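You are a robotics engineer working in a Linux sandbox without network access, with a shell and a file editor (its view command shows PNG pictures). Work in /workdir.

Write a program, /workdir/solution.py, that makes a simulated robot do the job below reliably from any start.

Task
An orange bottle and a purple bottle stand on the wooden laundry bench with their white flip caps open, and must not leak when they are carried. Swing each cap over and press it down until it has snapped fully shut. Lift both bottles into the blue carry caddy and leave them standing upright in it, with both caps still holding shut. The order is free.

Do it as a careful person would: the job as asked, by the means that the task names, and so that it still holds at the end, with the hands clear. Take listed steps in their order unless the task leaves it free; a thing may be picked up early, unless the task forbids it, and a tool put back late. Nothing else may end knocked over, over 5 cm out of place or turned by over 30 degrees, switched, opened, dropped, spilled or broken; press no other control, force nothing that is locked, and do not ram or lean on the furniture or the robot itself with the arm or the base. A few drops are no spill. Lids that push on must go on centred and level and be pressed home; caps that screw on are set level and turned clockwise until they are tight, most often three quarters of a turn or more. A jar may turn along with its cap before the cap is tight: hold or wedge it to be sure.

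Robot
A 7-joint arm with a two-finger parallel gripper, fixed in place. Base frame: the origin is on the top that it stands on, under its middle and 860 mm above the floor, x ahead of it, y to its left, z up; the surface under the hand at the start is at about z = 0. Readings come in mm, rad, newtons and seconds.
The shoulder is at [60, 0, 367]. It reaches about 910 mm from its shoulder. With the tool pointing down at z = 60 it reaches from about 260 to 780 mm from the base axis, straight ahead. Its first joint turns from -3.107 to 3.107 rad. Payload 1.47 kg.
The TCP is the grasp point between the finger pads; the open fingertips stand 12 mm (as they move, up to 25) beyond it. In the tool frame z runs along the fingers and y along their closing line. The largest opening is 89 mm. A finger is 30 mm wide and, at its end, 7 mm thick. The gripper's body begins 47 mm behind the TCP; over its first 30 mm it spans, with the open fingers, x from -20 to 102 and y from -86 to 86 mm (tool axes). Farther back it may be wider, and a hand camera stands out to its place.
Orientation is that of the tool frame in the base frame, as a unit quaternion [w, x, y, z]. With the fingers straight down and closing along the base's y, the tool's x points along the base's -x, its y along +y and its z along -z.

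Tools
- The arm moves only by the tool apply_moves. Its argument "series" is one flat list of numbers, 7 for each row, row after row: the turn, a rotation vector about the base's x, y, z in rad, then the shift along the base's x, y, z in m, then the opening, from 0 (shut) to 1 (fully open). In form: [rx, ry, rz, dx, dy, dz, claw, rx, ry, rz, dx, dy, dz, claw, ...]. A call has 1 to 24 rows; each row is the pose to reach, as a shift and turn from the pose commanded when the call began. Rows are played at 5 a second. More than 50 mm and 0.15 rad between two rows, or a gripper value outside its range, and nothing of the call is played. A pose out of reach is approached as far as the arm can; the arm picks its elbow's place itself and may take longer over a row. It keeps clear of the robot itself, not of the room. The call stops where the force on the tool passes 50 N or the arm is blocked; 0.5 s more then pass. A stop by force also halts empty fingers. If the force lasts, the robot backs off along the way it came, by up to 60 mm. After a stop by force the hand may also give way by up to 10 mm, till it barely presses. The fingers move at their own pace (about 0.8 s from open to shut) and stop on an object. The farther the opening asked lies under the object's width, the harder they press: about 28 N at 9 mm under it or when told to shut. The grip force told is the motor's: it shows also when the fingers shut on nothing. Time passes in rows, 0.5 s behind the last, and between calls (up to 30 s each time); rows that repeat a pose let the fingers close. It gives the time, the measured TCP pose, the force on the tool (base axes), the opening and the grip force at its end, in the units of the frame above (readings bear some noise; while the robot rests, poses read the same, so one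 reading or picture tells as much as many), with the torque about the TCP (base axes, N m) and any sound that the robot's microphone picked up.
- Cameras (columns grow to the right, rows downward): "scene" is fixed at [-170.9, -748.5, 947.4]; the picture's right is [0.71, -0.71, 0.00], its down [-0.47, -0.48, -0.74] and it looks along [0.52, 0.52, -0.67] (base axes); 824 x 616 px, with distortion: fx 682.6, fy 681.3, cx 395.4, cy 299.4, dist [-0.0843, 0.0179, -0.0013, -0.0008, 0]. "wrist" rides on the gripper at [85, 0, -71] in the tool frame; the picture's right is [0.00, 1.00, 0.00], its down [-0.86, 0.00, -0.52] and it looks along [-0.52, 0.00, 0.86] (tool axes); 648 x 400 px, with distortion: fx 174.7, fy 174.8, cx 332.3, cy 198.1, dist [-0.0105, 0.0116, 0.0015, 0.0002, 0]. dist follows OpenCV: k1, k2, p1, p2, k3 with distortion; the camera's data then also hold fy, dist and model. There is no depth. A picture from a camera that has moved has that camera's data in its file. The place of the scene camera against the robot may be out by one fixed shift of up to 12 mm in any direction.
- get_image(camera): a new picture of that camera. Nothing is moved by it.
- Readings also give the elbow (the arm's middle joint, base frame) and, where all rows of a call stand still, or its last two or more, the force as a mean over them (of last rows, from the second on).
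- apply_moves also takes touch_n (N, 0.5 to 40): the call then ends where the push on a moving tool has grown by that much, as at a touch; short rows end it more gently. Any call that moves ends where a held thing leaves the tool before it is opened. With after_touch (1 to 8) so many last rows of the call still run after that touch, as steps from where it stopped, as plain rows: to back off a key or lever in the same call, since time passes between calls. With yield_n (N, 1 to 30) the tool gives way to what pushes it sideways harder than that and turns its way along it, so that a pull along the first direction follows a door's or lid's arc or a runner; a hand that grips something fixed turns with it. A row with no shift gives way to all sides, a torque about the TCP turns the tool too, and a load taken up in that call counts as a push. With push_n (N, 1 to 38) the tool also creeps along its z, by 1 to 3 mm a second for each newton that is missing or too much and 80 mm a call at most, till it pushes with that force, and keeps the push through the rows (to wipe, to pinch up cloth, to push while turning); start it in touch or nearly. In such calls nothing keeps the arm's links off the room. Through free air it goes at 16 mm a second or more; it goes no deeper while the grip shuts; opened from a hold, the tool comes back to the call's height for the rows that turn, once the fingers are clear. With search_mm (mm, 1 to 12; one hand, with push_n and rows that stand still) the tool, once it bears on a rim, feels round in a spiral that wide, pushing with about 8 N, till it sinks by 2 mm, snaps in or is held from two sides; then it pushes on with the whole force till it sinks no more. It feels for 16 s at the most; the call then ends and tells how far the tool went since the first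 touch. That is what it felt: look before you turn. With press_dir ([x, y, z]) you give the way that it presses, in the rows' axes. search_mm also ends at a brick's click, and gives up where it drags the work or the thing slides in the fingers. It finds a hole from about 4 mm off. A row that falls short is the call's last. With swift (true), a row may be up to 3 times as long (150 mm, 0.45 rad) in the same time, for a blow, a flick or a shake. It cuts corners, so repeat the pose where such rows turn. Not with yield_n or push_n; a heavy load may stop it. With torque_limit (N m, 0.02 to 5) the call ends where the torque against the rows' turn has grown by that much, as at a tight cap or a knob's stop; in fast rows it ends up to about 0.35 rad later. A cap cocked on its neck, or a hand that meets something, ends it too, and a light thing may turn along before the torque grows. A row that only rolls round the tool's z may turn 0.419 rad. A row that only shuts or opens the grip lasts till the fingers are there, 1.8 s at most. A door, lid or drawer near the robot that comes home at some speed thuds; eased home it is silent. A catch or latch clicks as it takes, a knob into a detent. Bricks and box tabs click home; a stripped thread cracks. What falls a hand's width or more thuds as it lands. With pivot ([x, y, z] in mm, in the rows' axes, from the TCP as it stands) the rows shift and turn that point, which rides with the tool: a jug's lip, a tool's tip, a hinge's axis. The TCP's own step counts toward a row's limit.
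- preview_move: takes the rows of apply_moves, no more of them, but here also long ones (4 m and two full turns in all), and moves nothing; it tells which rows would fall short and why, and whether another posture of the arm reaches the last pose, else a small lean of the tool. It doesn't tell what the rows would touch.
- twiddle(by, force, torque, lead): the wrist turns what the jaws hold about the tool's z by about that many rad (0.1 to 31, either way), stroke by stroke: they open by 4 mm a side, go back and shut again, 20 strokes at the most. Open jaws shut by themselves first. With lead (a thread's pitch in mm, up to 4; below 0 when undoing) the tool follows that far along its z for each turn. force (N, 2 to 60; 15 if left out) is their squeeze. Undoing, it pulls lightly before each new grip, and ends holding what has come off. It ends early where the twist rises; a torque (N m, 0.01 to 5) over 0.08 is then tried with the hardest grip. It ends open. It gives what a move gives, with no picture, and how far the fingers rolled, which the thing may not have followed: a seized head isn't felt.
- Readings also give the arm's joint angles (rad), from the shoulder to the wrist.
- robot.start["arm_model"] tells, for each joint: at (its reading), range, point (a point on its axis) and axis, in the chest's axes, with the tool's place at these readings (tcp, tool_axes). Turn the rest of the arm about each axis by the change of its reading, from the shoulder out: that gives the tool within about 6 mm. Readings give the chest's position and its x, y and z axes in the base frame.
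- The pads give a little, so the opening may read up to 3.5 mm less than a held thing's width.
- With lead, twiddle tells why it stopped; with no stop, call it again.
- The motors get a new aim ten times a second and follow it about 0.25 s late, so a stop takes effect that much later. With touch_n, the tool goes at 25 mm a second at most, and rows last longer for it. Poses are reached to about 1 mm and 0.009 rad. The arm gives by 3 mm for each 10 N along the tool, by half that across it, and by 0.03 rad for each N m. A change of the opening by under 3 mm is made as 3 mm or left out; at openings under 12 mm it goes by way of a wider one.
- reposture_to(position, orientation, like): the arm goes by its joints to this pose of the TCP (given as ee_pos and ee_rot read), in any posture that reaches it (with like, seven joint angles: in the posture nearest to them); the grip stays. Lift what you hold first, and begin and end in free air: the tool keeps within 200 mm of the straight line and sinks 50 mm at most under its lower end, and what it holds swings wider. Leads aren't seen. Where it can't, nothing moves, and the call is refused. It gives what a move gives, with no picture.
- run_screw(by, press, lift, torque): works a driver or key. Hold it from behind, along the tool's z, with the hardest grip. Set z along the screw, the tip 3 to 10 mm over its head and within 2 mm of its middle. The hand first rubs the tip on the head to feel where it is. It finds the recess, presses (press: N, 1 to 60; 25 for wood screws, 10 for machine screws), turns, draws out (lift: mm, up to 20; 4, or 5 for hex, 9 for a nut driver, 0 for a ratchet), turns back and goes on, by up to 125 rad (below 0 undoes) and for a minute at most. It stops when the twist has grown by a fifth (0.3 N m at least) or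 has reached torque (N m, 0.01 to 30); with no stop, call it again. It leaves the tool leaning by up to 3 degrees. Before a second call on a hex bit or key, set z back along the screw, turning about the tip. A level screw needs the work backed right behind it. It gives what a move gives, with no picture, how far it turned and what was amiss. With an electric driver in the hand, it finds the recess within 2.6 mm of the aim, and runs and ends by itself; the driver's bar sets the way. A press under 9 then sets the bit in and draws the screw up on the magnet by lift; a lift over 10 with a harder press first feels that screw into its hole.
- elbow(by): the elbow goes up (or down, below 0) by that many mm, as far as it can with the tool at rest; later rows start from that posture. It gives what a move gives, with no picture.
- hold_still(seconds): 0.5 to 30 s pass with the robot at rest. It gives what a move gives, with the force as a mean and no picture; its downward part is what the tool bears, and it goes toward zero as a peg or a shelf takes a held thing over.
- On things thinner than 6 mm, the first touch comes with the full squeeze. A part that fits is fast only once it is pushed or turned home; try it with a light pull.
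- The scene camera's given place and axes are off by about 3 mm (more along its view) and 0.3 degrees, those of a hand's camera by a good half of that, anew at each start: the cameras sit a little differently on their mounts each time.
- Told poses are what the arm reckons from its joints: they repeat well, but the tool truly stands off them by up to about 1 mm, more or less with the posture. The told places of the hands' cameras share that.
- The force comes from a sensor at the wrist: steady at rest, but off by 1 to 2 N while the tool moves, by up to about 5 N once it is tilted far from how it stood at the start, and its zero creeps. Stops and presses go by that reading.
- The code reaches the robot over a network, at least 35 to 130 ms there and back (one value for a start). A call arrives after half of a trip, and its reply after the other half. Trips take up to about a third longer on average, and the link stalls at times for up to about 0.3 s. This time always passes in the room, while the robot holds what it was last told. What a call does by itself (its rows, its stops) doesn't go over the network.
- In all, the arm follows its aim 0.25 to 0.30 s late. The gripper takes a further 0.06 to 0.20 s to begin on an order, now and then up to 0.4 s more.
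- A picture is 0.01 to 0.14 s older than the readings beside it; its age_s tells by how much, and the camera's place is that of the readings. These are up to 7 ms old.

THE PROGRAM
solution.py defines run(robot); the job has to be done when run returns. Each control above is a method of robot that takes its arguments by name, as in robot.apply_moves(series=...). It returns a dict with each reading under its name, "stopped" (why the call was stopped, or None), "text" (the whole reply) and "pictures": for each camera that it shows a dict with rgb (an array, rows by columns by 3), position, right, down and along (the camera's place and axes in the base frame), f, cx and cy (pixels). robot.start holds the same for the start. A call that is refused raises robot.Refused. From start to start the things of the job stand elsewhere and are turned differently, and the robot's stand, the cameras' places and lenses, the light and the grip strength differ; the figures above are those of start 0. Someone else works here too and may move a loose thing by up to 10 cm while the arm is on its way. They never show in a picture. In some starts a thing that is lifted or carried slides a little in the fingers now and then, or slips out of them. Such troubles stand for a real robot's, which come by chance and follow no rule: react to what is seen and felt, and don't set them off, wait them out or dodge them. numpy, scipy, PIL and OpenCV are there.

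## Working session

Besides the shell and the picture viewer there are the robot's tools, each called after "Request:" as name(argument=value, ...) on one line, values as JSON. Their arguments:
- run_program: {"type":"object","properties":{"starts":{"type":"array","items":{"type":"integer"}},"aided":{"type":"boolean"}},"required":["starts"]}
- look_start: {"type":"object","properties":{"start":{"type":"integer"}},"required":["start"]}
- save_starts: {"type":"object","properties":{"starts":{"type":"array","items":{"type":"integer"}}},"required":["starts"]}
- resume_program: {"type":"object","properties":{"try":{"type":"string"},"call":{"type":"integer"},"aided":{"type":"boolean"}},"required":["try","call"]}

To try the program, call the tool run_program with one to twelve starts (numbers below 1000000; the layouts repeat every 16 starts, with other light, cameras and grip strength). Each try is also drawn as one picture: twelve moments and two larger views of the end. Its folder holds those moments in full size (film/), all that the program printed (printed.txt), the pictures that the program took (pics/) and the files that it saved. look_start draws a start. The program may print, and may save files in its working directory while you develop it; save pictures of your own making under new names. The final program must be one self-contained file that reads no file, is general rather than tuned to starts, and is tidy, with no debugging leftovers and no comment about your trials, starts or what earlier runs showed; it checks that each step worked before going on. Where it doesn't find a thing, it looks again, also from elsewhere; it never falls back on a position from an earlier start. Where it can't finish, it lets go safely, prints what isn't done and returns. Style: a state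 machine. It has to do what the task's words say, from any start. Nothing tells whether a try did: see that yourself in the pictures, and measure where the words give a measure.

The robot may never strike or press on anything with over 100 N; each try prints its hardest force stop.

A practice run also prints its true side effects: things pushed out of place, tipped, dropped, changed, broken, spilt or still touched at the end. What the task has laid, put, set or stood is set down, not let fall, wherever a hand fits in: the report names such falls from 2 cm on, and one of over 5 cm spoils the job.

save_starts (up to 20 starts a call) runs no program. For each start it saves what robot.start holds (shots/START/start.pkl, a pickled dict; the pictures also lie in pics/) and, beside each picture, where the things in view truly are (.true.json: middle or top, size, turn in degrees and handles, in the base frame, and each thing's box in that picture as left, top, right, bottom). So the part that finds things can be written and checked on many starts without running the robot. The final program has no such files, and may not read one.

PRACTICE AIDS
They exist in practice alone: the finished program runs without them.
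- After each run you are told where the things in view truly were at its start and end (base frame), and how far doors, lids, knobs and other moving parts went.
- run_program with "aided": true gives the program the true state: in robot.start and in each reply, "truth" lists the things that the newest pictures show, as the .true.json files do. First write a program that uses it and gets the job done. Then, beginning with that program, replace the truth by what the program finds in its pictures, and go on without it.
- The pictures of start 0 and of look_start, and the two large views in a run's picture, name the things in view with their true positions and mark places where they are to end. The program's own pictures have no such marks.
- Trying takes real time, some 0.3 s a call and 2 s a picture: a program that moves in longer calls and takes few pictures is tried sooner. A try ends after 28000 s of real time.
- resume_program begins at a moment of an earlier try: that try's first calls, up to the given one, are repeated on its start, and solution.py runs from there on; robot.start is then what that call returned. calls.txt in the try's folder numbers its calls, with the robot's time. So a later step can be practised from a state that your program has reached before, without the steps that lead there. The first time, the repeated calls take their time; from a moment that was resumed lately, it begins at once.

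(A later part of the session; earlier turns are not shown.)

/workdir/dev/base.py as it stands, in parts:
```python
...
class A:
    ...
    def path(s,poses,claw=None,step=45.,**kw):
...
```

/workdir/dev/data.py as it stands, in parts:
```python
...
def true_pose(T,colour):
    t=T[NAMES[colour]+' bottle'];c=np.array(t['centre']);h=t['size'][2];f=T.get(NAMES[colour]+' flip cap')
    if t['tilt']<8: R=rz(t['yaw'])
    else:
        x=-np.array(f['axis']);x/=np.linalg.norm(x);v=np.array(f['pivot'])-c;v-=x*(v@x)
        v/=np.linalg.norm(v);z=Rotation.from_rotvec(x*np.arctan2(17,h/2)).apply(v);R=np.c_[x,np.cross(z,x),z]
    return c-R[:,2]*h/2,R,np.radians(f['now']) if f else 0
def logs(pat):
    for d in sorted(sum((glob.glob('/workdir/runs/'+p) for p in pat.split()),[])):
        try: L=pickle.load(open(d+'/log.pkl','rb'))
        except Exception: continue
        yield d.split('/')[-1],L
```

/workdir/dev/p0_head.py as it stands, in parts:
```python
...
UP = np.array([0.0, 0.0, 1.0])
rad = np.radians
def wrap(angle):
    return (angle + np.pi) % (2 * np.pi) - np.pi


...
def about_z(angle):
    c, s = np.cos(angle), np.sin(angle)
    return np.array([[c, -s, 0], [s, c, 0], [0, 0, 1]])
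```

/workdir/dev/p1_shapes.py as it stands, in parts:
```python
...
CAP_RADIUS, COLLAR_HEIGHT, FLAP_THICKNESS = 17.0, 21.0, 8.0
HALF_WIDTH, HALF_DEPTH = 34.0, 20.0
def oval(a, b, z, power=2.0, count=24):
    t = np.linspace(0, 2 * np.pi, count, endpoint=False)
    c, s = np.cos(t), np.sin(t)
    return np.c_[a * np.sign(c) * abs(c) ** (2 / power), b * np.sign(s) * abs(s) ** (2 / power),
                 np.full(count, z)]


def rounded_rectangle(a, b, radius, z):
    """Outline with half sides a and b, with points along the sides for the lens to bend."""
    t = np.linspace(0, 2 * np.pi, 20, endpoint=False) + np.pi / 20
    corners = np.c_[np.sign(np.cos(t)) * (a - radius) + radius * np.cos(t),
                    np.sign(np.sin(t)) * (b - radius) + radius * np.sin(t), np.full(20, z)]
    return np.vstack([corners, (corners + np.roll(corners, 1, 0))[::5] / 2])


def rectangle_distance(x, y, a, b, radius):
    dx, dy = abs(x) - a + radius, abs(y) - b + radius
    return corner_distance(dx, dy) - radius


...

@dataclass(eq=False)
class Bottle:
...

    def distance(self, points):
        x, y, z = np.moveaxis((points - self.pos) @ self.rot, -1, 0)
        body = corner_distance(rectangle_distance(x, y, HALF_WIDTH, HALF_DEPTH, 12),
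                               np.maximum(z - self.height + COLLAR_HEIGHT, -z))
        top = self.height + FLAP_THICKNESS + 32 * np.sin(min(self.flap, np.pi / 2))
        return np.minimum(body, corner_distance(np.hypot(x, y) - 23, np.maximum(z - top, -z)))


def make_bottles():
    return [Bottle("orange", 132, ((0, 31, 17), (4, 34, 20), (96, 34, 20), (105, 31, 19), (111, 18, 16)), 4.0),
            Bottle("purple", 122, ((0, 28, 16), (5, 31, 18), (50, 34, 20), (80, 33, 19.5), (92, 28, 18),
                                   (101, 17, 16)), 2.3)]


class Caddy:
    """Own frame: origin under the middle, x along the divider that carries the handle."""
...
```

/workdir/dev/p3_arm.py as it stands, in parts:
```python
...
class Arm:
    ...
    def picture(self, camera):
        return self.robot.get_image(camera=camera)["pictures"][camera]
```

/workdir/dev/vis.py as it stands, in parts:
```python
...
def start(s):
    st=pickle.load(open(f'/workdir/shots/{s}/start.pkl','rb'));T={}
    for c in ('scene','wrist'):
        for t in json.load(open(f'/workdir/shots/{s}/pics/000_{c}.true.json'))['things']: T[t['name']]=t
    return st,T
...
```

View /tmp/w.png

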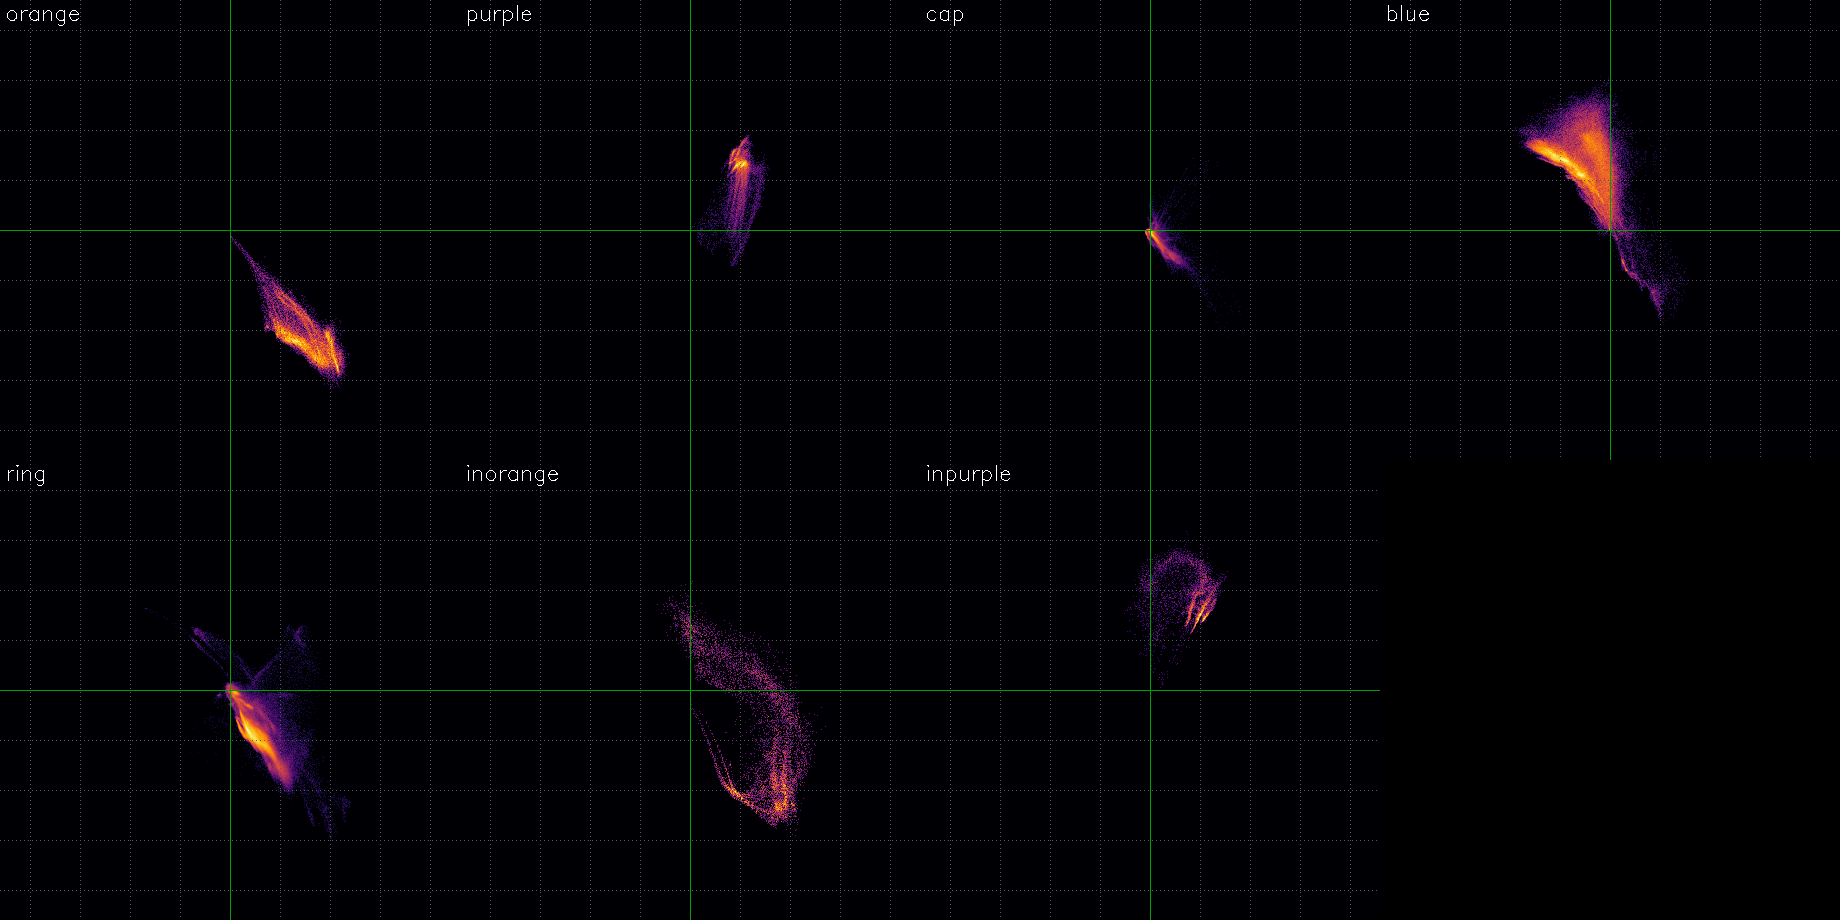

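```bash
cd /workdir; python3 - <<'E'
s=open('dev/p1_shapes.py').read()
a=s.index('def rounded_rectangle');b=s.index('def rectangle_distance')
s=s[:a]+'''def rounded_rectangle(a, b, radius, z):
    arcs = oval(radius, radius, z, count=20) @ about_z(np.pi / 20)
    return arcs + np.sign(arcs) * [a - radius, b - radius, 0]


'''+s[b:]
s=s.replace('''    def distance(self, points):
        x, y, z = np.moveaxis((points - self.pos)''','''    def lid(self, angle):
        """Points of the flap and its thumb tab when it stands open by this angle."""
        c, s = np.cos(angle), np.sin(angle)
        return FLAP @ np.array([[1, 0, 0], [0, c, -s], [0, s, c]]) + [0, CAP_RADIUS, self.height]

    def distance(self, points):
        x, y, z = np.moveaxis((points - self.pos)''')
s=s.replace('''@dataclass(eq=False)''','''FLAP = np.vstack([oval(CAP_RADIUS, CAP_RADIUS, 0), oval(CAP_RADIUS, CAP_RADIUS, FLAP_THICKNESS),
                  [[-5, -20, 5], [5, -20, 5]]]) - [0, CAP_RADIUS, 0]


@dataclass(eq=False)''')
open('dev/p1_shapes.py','w').write(s)
E
cat > dev/p2_vision.py <<'E'
# ---------------------------------------------------------------- seeing

def ramp(value, low, high):
    return np.clip((value - low) / (high - low), 0, 1)


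class View:
    """An undistorted picture with, for each colour, how much every pixel looks like it (0 to 1)."""

    def __init__(self, picture, on_hand):
        self.on_hand = on_hand
        self.origin = np.asarray(picture["position"], float)
        self.axes = np.array([picture["right"], picture["down"], picture["along"]], float)
        self.focal = np.array([picture["f"], picture.get("fy", picture["f"])])
        self.centre = np.array([picture["cx"], picture["cy"]])
        matrix = np.r_[np.c_[np.diag(self.focal), self.centre], [[0, 0, 1]]]
        rgb = cv2.undistort(np.ascontiguousarray(picture["rgb"]), matrix,
                            np.asarray(picture.get("dist", np.zeros(5)), float))
        rgb = cv2.GaussianBlur(rgb.astype(np.float32), (0, 0), 0.7)
        if on_hand:
            rgb[int(self.centre[1] + 0.72 * self.focal[1]):] = 0     # the gripper's white housing
        r, g, b = np.moveaxis(rgb, 2, 0)
        bright, spread = rgb.max(2), np.ptp(rgb, axis=2)
        red, blue = np.log((r + 8) / (g + 8)), np.log((b + 8) / (g + 8))
        warm = np.log((r + 40) ** 2 / ((g + 40) * (b + 40)))
        self.lit = ramp(bright, 14, 30)
        self.colours = {
            "orange": ramp(warm, 1.1, 1.4) * ramp(-blue, 0.15, 0.4),
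            "purple": ramp(red, 0.18, 0.36) * ramp(blue, 0.2, 0.4),
            "blue": ramp(red, 0.2, 0.05) * ramp(blue, 0.2, 0.4),
            "white": ramp(spread, 65, 40) * ramp(spread / (bright + 1), 0.38, 0.26) * ramp(bright, 60, 110),
        }

    def project(self, points):
        local = (points - self.origin) @ self.axes.T
        return local[..., :2] / np.maximum(local[..., 2:], 8) * self.focal + self.centre

    def at_height(self, pixel, z):
        ray = np.r_[(pixel - self.centre) / self.focal, 1] @ self.axes
        return self.origin + ray * (z - self.origin[2]) / min(ray[2], -1e-3)

    def scale(self, point):
        """Pixels to the millimetre at a point."""
        return self.focal[0] / max((point - self.origin) @ self.axes[2], 40)

    def shows(self, point):
        column, row = self.project(point).astype(int)
        rows, columns = self.lit.shape
        return 0 <= column < columns and 0 <= row < (0.8 * rows if self.on_hand else rows)

    def blobs(self, colour, z, least_area, most_area):
        """Where at height z the patches of a colour lie whose area (square mm) is in range."""
        mask = (self.colours[colour] * self.lit > 0.5).astype(np.uint8)
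        mask = cv2.morphologyEx(mask, cv2.MORPH_CLOSE, np.ones((5, 5), np.uint8))
        _, _, stats, centroids = cv2.connectedComponentsWithStats(mask)
        found = []
        for index in 1 + np.argsort(-stats[1:, cv2.CC_STAT_AREA])[:12]:
            point = self.at_height(centroids[index], z)
            area = stats[index, cv2.CC_STAT_AREA] / self.scale(point) ** 2
            if least_area < area < most_area and point[0] > -150 and np.hypot(*point[:2]) < 1250:
                found.append(point)
        return found[:5]


class Window:
    """The part of a view round one place, in which drawn silhouettes are scored."""

    def __init__(self, view, middle, radius, size, layers):
        self.view = view
        reach = np.array(list(itertools.product((-1, 1), repeat=3))) * radius
        corners = np.clip(view.project(middle + reach), 0, view.lit.shape[::-1])
        self.corner, extent = corners.min(0), np.ptp(corners, axis=0) + 2
        self.zoom = size / np.sqrt(extent.prod())
        warp = np.c_[np.eye(2), -self.corner] * self.zoom
        self.evidence = cv2.warpAffine(np.dstack(layers), warp, tuple((extent * self.zoom).astype(int) + 1))
        self.canvas = np.zeros_like(self.evidence)

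    def score(self, parts):
        """Evidence, in pixels of the view, under convex parts that are painted far to near."""
        self.canvas[:] = 0
        for points, paint in parts:
            pixels = np.clip((self.view.project(points) - self.corner) * self.zoom, -2e4, 2e4)
            cv2.fillConvexPoly(self.canvas, cv2.convexHull((pixels * 16).astype(np.int32)), paint, shift=4)
        return float(np.vdot(self.canvas, self.evidence)) / self.zoom ** 2

    def area(self):
        return float(self.canvas.sum()) / self.zoom ** 2

    def overflow(self):
        """Share of the band round the last silhouette that has the thing's colour too."""
        inside = (self.canvas.reshape(*self.canvas.shape[:2], -1).sum(2) > 0).astype(np.uint8)
        width = int(np.sqrt(inside.sum()) / 4) * 2 + 3
        band = cv2.dilate(inside, np.ones((width, width), np.uint8)) > inside
        colour = self.evidence.reshape(*inside.shape, -1)[..., 0]
        return float((colour[band] > 0.3).mean()) if band.any() else 1.0


def climb(score, start, steps, halvings):
    """Compass search for a maximum; a step of zero holds that value fixed."""
    best, values, steps = score(start), np.array(start, float), np.array(steps, float)
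    for _ in range(halvings + 1):
        for _ in range(12):
            before = best
            for index, sign in itertools.product(np.flatnonzero(steps), (1, -1)):
                trial = values.copy()
                trial[index] += sign * steps[index]
                value = score(trial)
                if value > best:
                    best, values = value, trial
            if best == before:
                break
        steps /= 2
    return best, values


@dataclass
class Sighting:
    pos: np.ndarray
    rot: np.ndarray
    match: float
    flap: float = 0.0


class BottleFit:
    """Fits a bottle's outline, given as [x, y, z of its middle, yaw, tip, roll, flap], to views."""

    def __init__(self, bottle, views, middle):
        self.bottle = bottle
        self.windows = []
        for view in views:
            colour, white, blue = (view.colours[name] for name in (bottle.colour, "white", "blue"))
            body = (colour - 0.7 * (1 - colour) * (1 - 0.6 * np.maximum(white, blue))) * view.lit
            cap = (1.7 * white - 0.7) * view.lit
            self.windows.append(Window(view, middle, np.array([90, 90, 100]), 230, [body, cap]))

    def frame(self, values):
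        c, s = np.cos(values[4]), np.sin(values[4])
        rot = about_z(values[3]) @ np.array([[c, 0, s], [0, 1, 0], [-s, 0, c]]) @ about_z(values[5])
        return values[:3] - rot[:, 2] * self.bottle.height / 2, rot

    def score(self, values):
        if not 0 <= values[6] <= rad(150):
            return -np.inf
        bottle, (pos, rot) = self.bottle, self.frame(values)
        parts = [(points @ rot.T + pos, paint) for points, paint in
                 ((bottle.body, (1, 0)), (bottle.collar, (0, 1)), (bottle.lid(values[6]), (0, 1)))]
        cap_in_front = [(w.view.origin - pos) @ rot[:, 2] > bottle.height - COLLAR_HEIGHT for w in self.windows]
        return sum(w.score(parts if front else parts[::-1]) for w, front in zip(self.windows, cap_in_front))

    def best(self, seeds, steps):
        rough = [climb(self.score, seed, np.array(steps) * [1, 1, 0, 0, 0, 0, 0], 1) for seed in seeds]
        rough.sort(key=lambda fit: -fit[0])
        score, values = max((climb(self.score, seed, np.array(steps) / 2, 3) for _, seed in rough[:4]),
                            key=lambda fit: fit[0])
        self.score(values)
        match = score / (sum(w.area() for w in self.windows) + 1) - 2 * min(w.overflow() for w in self.windows)
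        return Sighting(*self.frame(values), match, values[6])

    def standing(self, point, floor, flaps):
        seeds = [np.array([*point[:2], floor + self.bottle.height / 2, yaw, 0, 0, flap])
                 for flap in flaps for yaw in np.arange(0, np.pi * (2 if flap else 1), np.pi / 4)]
        return self.best(seeds, [8, 8, 0, 0.4, 0, 0, 0.4])

    def fallen(self, point):
        seeds = [np.array([*point[:2], z, yaw, np.pi / 2, roll, 0])
                 for roll, z in ((np.pi / 2, HALF_DEPTH), (0, HALF_WIDTH)) for yaw in np.arange(12) * np.pi / 6]
        free = float(len(self.windows) > 1)
        return self.best(seeds, [12, 12, 6 * free, 0.3, 0.2 * free, 0.3 * free, 0])


def fit_caddy(views, seeds, stickiness=0.0):
    """Best sighting from seeds [x, y, yaw]; stickiness holds on to a seed where the views say little."""
    windows = []
    for view in views:
        colours = view.colours
        neutral = np.maximum.reduce([colours["orange"], colours["purple"], colours["blue"]])
        windows.append(Window(view, np.r_[seeds[0][:2], 100], np.array([320, 320, 110]), 380,
                              [(colours["blue"] - (1 - neutral)) * view.lit]))

    def score(values):
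        rot, pos = about_z(values[2]), np.r_[values[:2], 0]
        parts = [(points @ rot.T + pos, 1) for points in (Caddy.TUB, Caddy.DIVIDER)]
        shift = np.linalg.norm((values - seeds[0]) * [1, 1, 150])
        return sum(window.score(parts) for window in windows) - stickiness * shift

    _, values = max((climb(score, seed, [24, 24, 0.16], 1) for seed in seeds), key=lambda fit: fit[0])
    best, values = climb(score, values, [6, 6, 0.04], 3)
    score(values)
    match = best / (sum(window.area() for window in windows) + 1)
    return Sighting(np.r_[values[:2], 0], about_z(values[2]), match)


def find_caddy(views):
    sightings = [fit_caddy([view], [np.r_[point[:2], yaw] for yaw in np.arange(4) * np.pi / 4])
                 for view in views for point in view.blobs("blue", 90, 30000, 250000)]
    return max(sightings, key=lambda sighting: sighting.match, default=None)


def find_bottle(bottle, views, flaps, may_lie):
    """All places in the views where the bottle may be, the likeliest first."""
    sightings = []
    for view in views:
        for point in view.blobs(bottle.colour, 65, 350, 16000):
            fit = BottleFit(bottle, [view], point)
            sightings.append(fit.standing(point, 0, flaps))
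            if may_lie:
                sightings.append(fit.fallen(view.at_height(view.project(point), HALF_DEPTH)))
    return sorted(sightings, key=lambda sighting: -sighting.match)


E
cat > dev/ld.py <<'E'
import sys,time,os;sys.path.insert(0,'/workdir/dev');from vis import start,overlay;from data import *
exec(''.join(open(f'/workdir/dev/{n}.py').read() for n in ('p0_head','p1_shapes','p2_vision','p3_arm','p4_plan')))
np.set_printoptions(precision=2,suppress=True,linewidth=200);cv2.setNumThreads(1)
def false(v):
    c=v.colours;im=sum(c[n][...,None]*np.array(k) for n,k in (('orange',(0,128,255)),('purple',(255,0,200)),('blue',(200,80,0)),('white',(255,255,255))))
    return np.clip((im+30)*v.lit[...,None],0,255).astype(np.uint8)
def yawof(R): return np.arctan2(R[1,0],R[0,0])
E
cat > /tmp/a.py <<'E'
exec(open('/workdir/dev/ld.py').read())
out=[]
for s in (2,4,9,12):
    st,T=start(s);out.append(cv2.resize(false(View(st['pictures']['scene'],False)),(480,360),interpolation=cv2.INTER_AREA))
for d,L in logs('006_start9 006_start11 006_start2 005_start10'):
    for tag,k in (('presweep',0),('presweep',1),('pregrasp',0),('released',1)):
        l=[l for l in L if l['tag']==tag][k];out.append(false(View(l['pic'],True))[:300,90:570])
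cv2.imwrite('/tmp/w.png',np.vstack([np.hstack(out[i:i+4]) for i in range(0,20,4)]))
E
python3 /tmp/a.py
```

```text
(no output)
```

View /tmp/w.png

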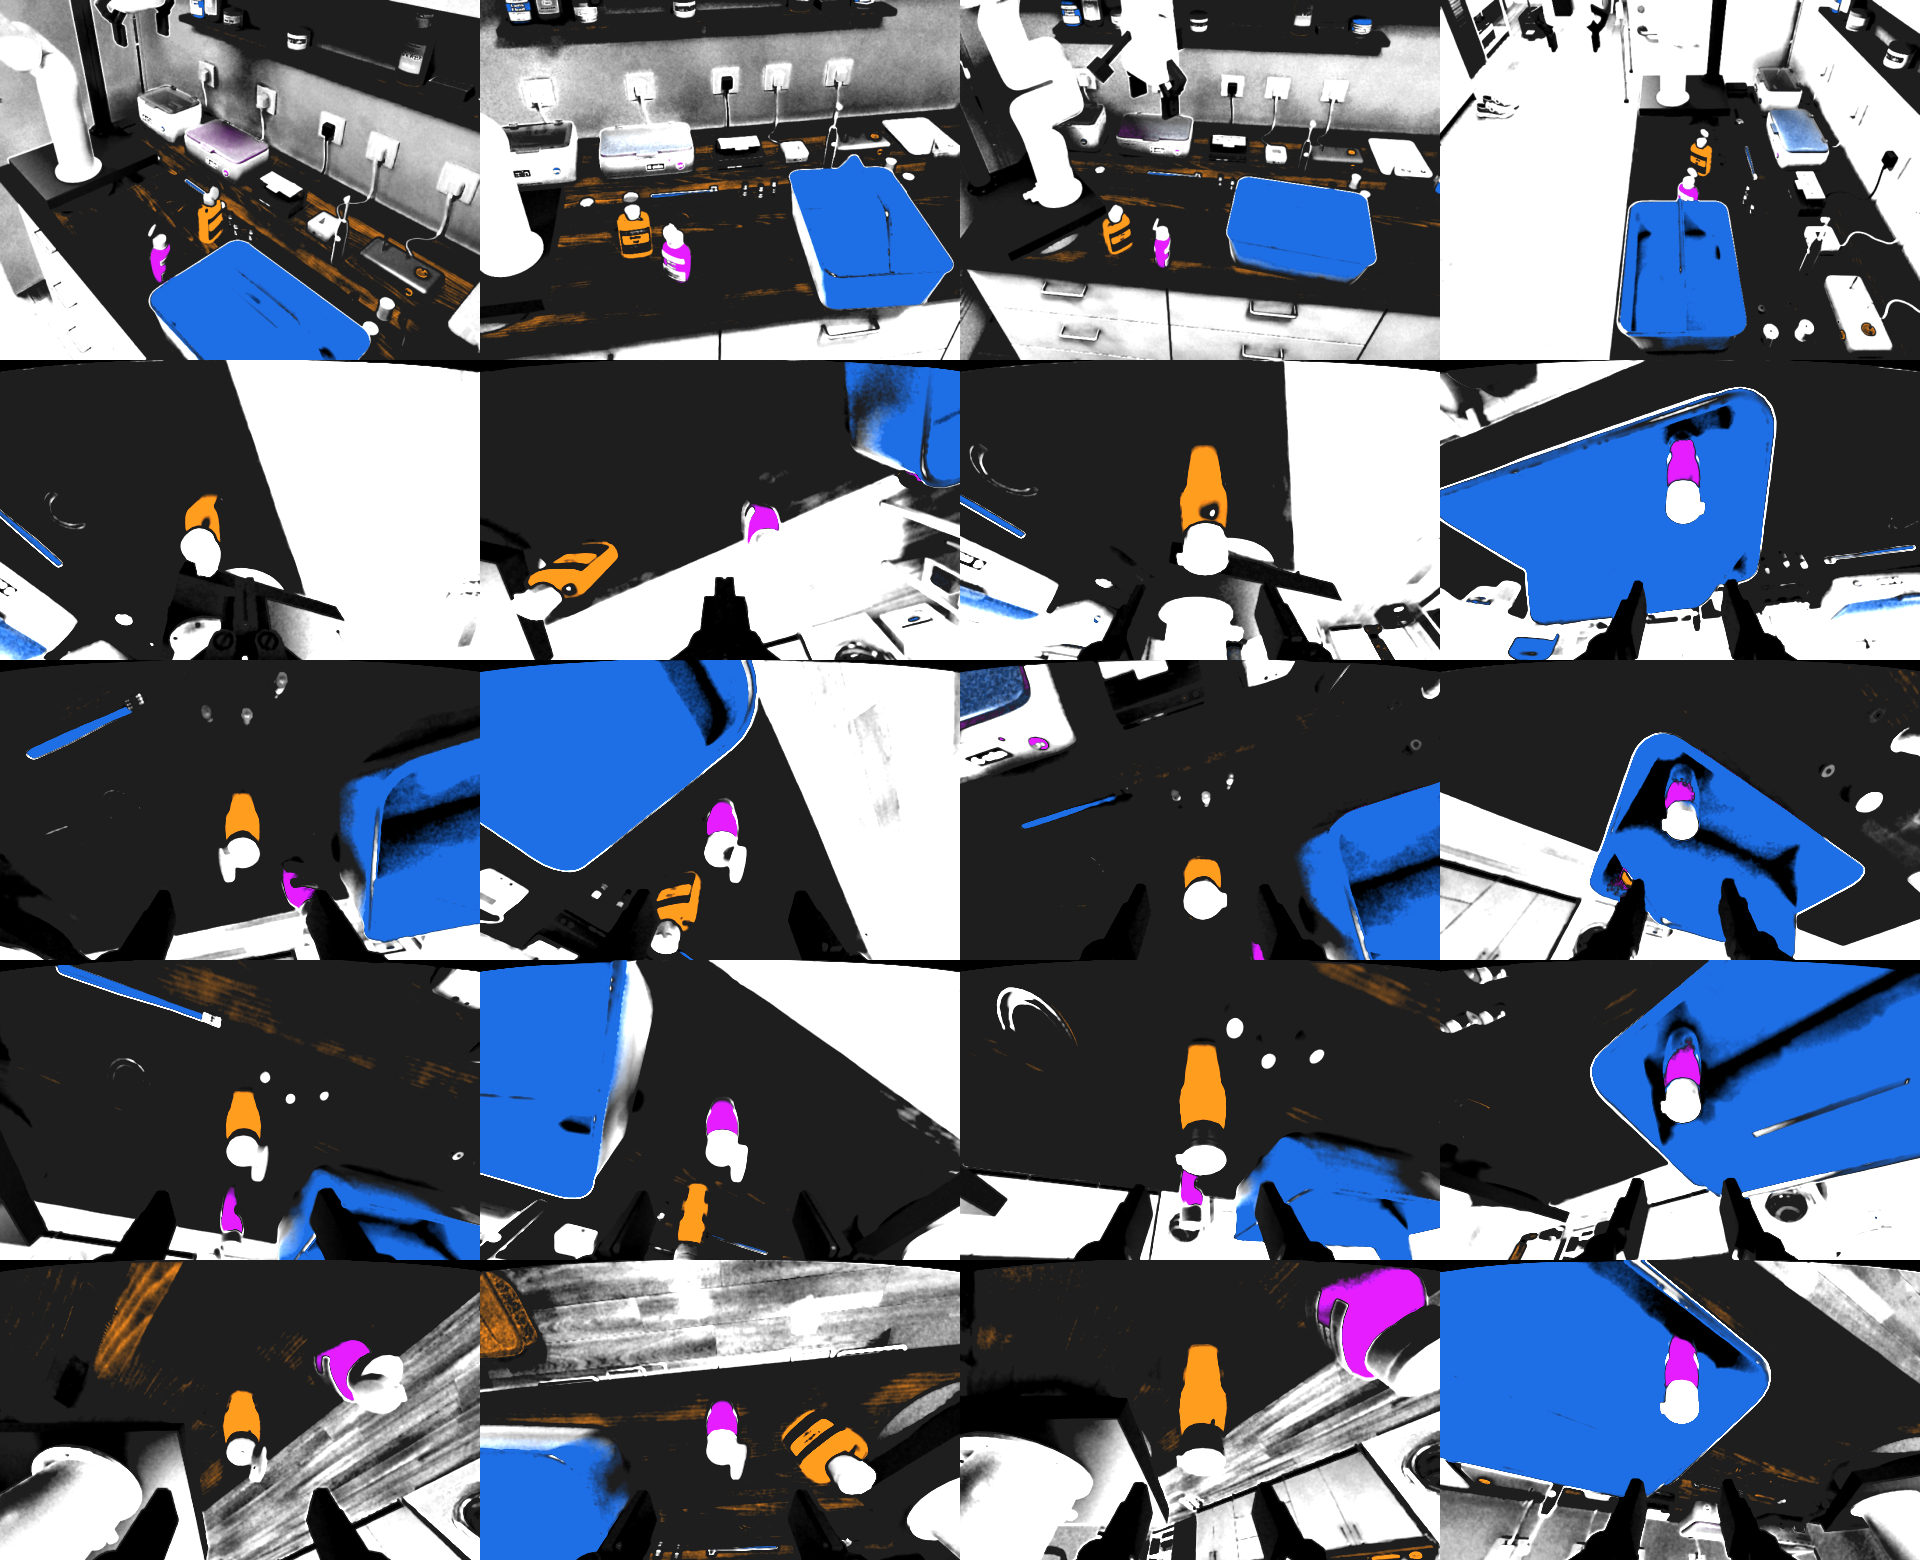

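```bash
cd /workdir; python3 - <<'E'
s=open('dev/p2_vision.py').read()
s=s.replace('''        self.lit = ramp(bright, 14, 30)
''','''        wood = warm[(warm > 0.45) & (warm < 1.4) & (blue < -0.25) & (bright > 90)]
        warm -= max(np.median(wood) - 0.7, 0) * 0.7 if wood.size > 2000 else 0
        slope = np.hypot(*(cv2.Sobel(np.log(rgb + 30), cv2.CV_32F, *d) / 8 for d in ((1, 0), (0, 1)))).max(2)
        self.edges = slope / (slope + 0.08)
        self.lit = ramp(bright, 14, 30)
''')
s=s.replace('''        for points, paint in parts:
            pixels = np.clip((self.view.project(points) - self.corner) * self.zoom, -2e4, 2e4)
            cv2.fillConvexPoly(self.canvas, cv2.convexHull((pixels * 16).astype(np.int32)), paint, shift=4)
''','''        for points, paint in parts:
            pixels = np.clip((self.view.project(points) - self.corner) * self.zoom, -2e4, 2e4)
            hull = cv2.convexHull((pixels * 16).astype(np.int32))
            cv2.fillConvexPoly(self.canvas, hull, paint, shift=4)
            cv2.polylines(self.canvas, [hull], True, ON_EDGE, shift=4)
''')
s=s.replace('''def ramp(''','''ON_BODY, ON_CAP, ON_EDGE = (1, 0, 0), (0, 1, 0), (0, 0, 1)
EW=float(os.environ.get('EW',4))


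def ramp(''')
s=s.replace("def __init__(self, view, middle, radius, size, layers):","def __init__(self, view, middle, radius, size, body, cap):")
s=s.replace("        self.evidence = cv2.warpAffine(np.dstack(layers), warp,","        layers = np.dstack([body, cap, (view.edges - 0.3) * np.float32(EW * self.zoom)])\n        self.evidence = cv2.warpAffine(layers, warp,")
s=s.replace("230, [body, cap]))","230, body, cap))").replace("(bottle.body, (1, 0)), (bottle.collar, (0, 1)), (bottle.lid(values[6]), (0, 1))","(bottle.body, ON_BODY), (bottle.collar, ON_CAP), (bottle.lid(values[6]), ON_CAP)")
s=s.replace('''[(colours["blue"] - (1 - neutral)) * view.lit]))''','''(colours["blue"] - (1 - neutral)) * view.lit, 0 * neutral))''').replace("(points @ rot.T + pos, 1) for","(points @ rot.T + pos, ON_BODY) for")
s=s.replace("self.canvas.reshape(*self.canvas.shape[:2], -1).sum(2) > 0","self.canvas.sum(2) > 0").replace('''        colour = self.evidence.reshape(*inside.shape, -1)[..., 0]
        return float((colour[band] > 0.3)''','''        return float((self.evidence[band, 0] > 0.3)''')
s=s.replace("cap = (1.7 * white - 0.7) * view.lit","cap = (1.3 * white - 0.3 - 0.7 * np.maximum(colour, blue)) * view.lit")
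open('dev/p2_vision.py','w').write(s)
E
cat > dev/ev_b.py <<'E'
exec(open('/workdir/dev/ld.py').read())
B={b.colour:b for b in make_bottles()};rng=np.random.default_rng(0);res={};bad=[]
for d,L in logs(sys.argv[1]):
    for i,l in enumerate(L):
        if l['cam']!='wrist' or l['tag'] not in('view','presweep','postpress','pregrasp','released'): continue
        b=B[l['who']];p,R,fl=true_pose(l['truth'],b.colour);v=View(l['pic'],True)
        t=time.time();g=p+np.r_[rng.normal(0,6,2),0]
        s=BottleFit(b,[v],g+UP*75).standing(g,p[2],(0,rad(70)));t=time.time()-t
        dy=wrap(yawof(s.rot)-yawof(R));
        if fl<.1: dy=wrap(2*dy)/2
        e=[np.linalg.norm((s.pos-p)[:2]),abs(np.degrees(dy)),abs(np.degrees(s.flap-fl)),s.match,t]
        res.setdefault((l['tag'],b.colour),[]).append(e)
        if e[0]>4 or e[1]>12 or e[2]>20: bad.append((d,i,l['tag'],b.colour,np.array(e)))
for k,v in sorted(res.items()): v=np.array(v);print(k,len(v),'mean',v.mean(0),'max',v.max(0)[:3],'minmatch %.2f'%v[:,3].min())
for b in bad: print(*b)
E
export OPENBLAS_NUM_THREADS=1; (EW=0 python3 dev/ev_b.py '005* 006*' > /tmp/o0 &  EW=5 python3 dev/ev_b.py '005* 006*' > /tmp/o1; wait); cat /tmp/o0 /tmp/o1
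```

```text
('postpress', 'orange') 10 mean [ 1.66  2.38 11.42  0.67  0.07] max [ 5.5   8.   84.32] minmatch 0.60
('postpress', 'purple') 10 mean [ 1.87  4.72 21.23  0.68  0.07] max [  6.49  24.14 137.32] minmatch 0.36
('pregrasp', 'orange') 10 mean [ 2.24  4.06 19.41  0.68  0.07] max [  4.71  13.68 124.43] minmatch 0.60
('pregrasp', 'purple') 10 mean [ 3.31  6.88 24.4   0.7   0.07] max [ 15.84  29.46 127.3 ] minmatch 0.48
('presweep', 'orange') 10 mean [1.75 2.04 1.06 0.65 0.06] max [3.02 4.3  3.05] minmatch 0.47
('presweep', 'purple') 10 mean [ 2.79 19.52 11.46  0.68  0.07] max [  7.63 163.62  71.62] minmatch 0.39
('released', 'orange') 9 mean [1.37 5.1  6.37 0.55 0.06] max [ 4.09 14.3  11.46] minmatch 0.36
('released', 'purple') 10 mean [2.02 4.36 9.14 0.67 0.07] max [ 3.51 10.86 21.49] minmatch 0.53
('view', 'orange') 10 mean [1.79 2.54 2.44 0.56 0.07] max [3.6  5.14 8.59] minmatch 0.42
('view', 'purple') 10 mean [1.52 3.83 3.9  0.55 0.07] max [ 2.78  9.49 11.46] minmatch 0.44
005_start10 7 presweep purple [  7.63 163.62  71.62   0.71   0.07]
005_start10 8 postpress purple [  6.49  24.14 137.32   0.71   0.06]
005_start10 15 pregrasp purple [ 3.47 29.46 62.84  0.58  0.05]
005_start5 7 presweep purple [ 6.01 14.43 34.38  0.39  0.06]
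005_start5 8 postpress purple [ 2.    0.11 35.62  0.36  0.06]
006_start0 9 pregrasp orange [  4.71  13.68 124.43   0.64   0.07]
006_start0 20 released purple [ 2.24 10.   21.49  0.63  0.07]
006_start1 14 released orange [ 0.29 14.3  11.46  0.36  0.06]
006_start13 5 postpress orange [ 5.5   8.   84.32  0.65  0.09]
006_start13 7 presweep purple [5.   1.43 1.43 0.55 0.06]
006_start13 15 pregrasp purple [ 15.84  19.81 127.3    0.48   0.07]
006_start7 9 pregrasp orange [4.12 4.65 1.43 0.69 0.07]
006_start7 14 released orange [4.09 9.54 2.86 0.49 0.07]
006_start7 20 released purple [ 2.16  1.57 20.05  0.62  0.06]
006_start9 9 pregrasp orange [ 3.18  4.3  45.65  0.62  0.07]
('postpress', 'orange') 10 mean [ 1.64  2.34 11.71  0.84  0.07] max [ 5.99  5.14 82.89] minmatch 0.78
('postpress', 'purple') 10 mean [ 1.95  5.89 16.72  0.84  0.07] max [  6.6   21.27 134.46] minmatch 0.59
('pregrasp', 'orange') 10 mean [ 1.98  3.78 16.4   0.81  0.07] max [  5.3   16.54 121.57] minmatch 0.66
('pregrasp', 'purple') 10 mean [ 3.51  4.67 29.86  0.85  0.07] max [ 17.22  16.95 137.32] minmatch 0.55
('presweep', 'orange') 10 mean [1.39 1.44 1.16 0.83 0.06] max [2.52 3.19 2.86] minmatch 0.65
('presweep', 'purple') 10 mean [ 2.11 21.03 10.74  0.85  0.07] max [  6.32 169.35  70.19] minmatch 0.52
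('released', 'orange') 9 mean [1.47 3.13 6.03 0.8  0.06] max [ 4.44  6.67 14.14] minmatch 0.56
('released', 'purple') 10 mean [ 2.33  7.38 10.41  0.93  0.07] max [ 4.41 13.65 29.89] minmatch 0.75
('view', 'orange') 10 mean [1.39 1.88 2.88 0.76 0.07] max [ 2.49  3.95 14.32] minmatch 0.62
('view', 'purple') 10 mean [1.39 2.28 3.29 0.75 0.06] max [ 2.51  6.41 11.46] minmatch 0.64
005_start10 7 presweep purple [  3.6  169.35  70.19   0.76   0.07]
005_start10 8 postpress purple [  6.6   21.27 134.46   0.78   0.07]
005_start10 15 pregrasp purple [  2.59   1.65 137.32   0.74   0.06]
005_start5 7 presweep purple [ 6.32 31.62 28.65  0.52  0.06]
005_start5 19 released purple [ 3.22  6.32 25.68  1.02  0.07]
006_start0 9 pregrasp orange [  5.3   16.54 121.57   0.66   0.08]
006_start0 20 released purple [ 4.41 10.   29.89  0.96  0.05]
006_start13 5 postpress orange [ 5.99  5.14 82.89  0.83  0.07]
006_start13 15 pregrasp purple [ 17.22  16.95 127.3    0.55   0.08]
006_start2 20 released purple [ 0.43 13.65 14.32  0.77  0.07]
006_start7 14 released orange [4.44 6.67 0.   0.7  0.06]
006_start9 9 pregrasp orange [ 2.69  0.   31.33  0.69  0.07]
```

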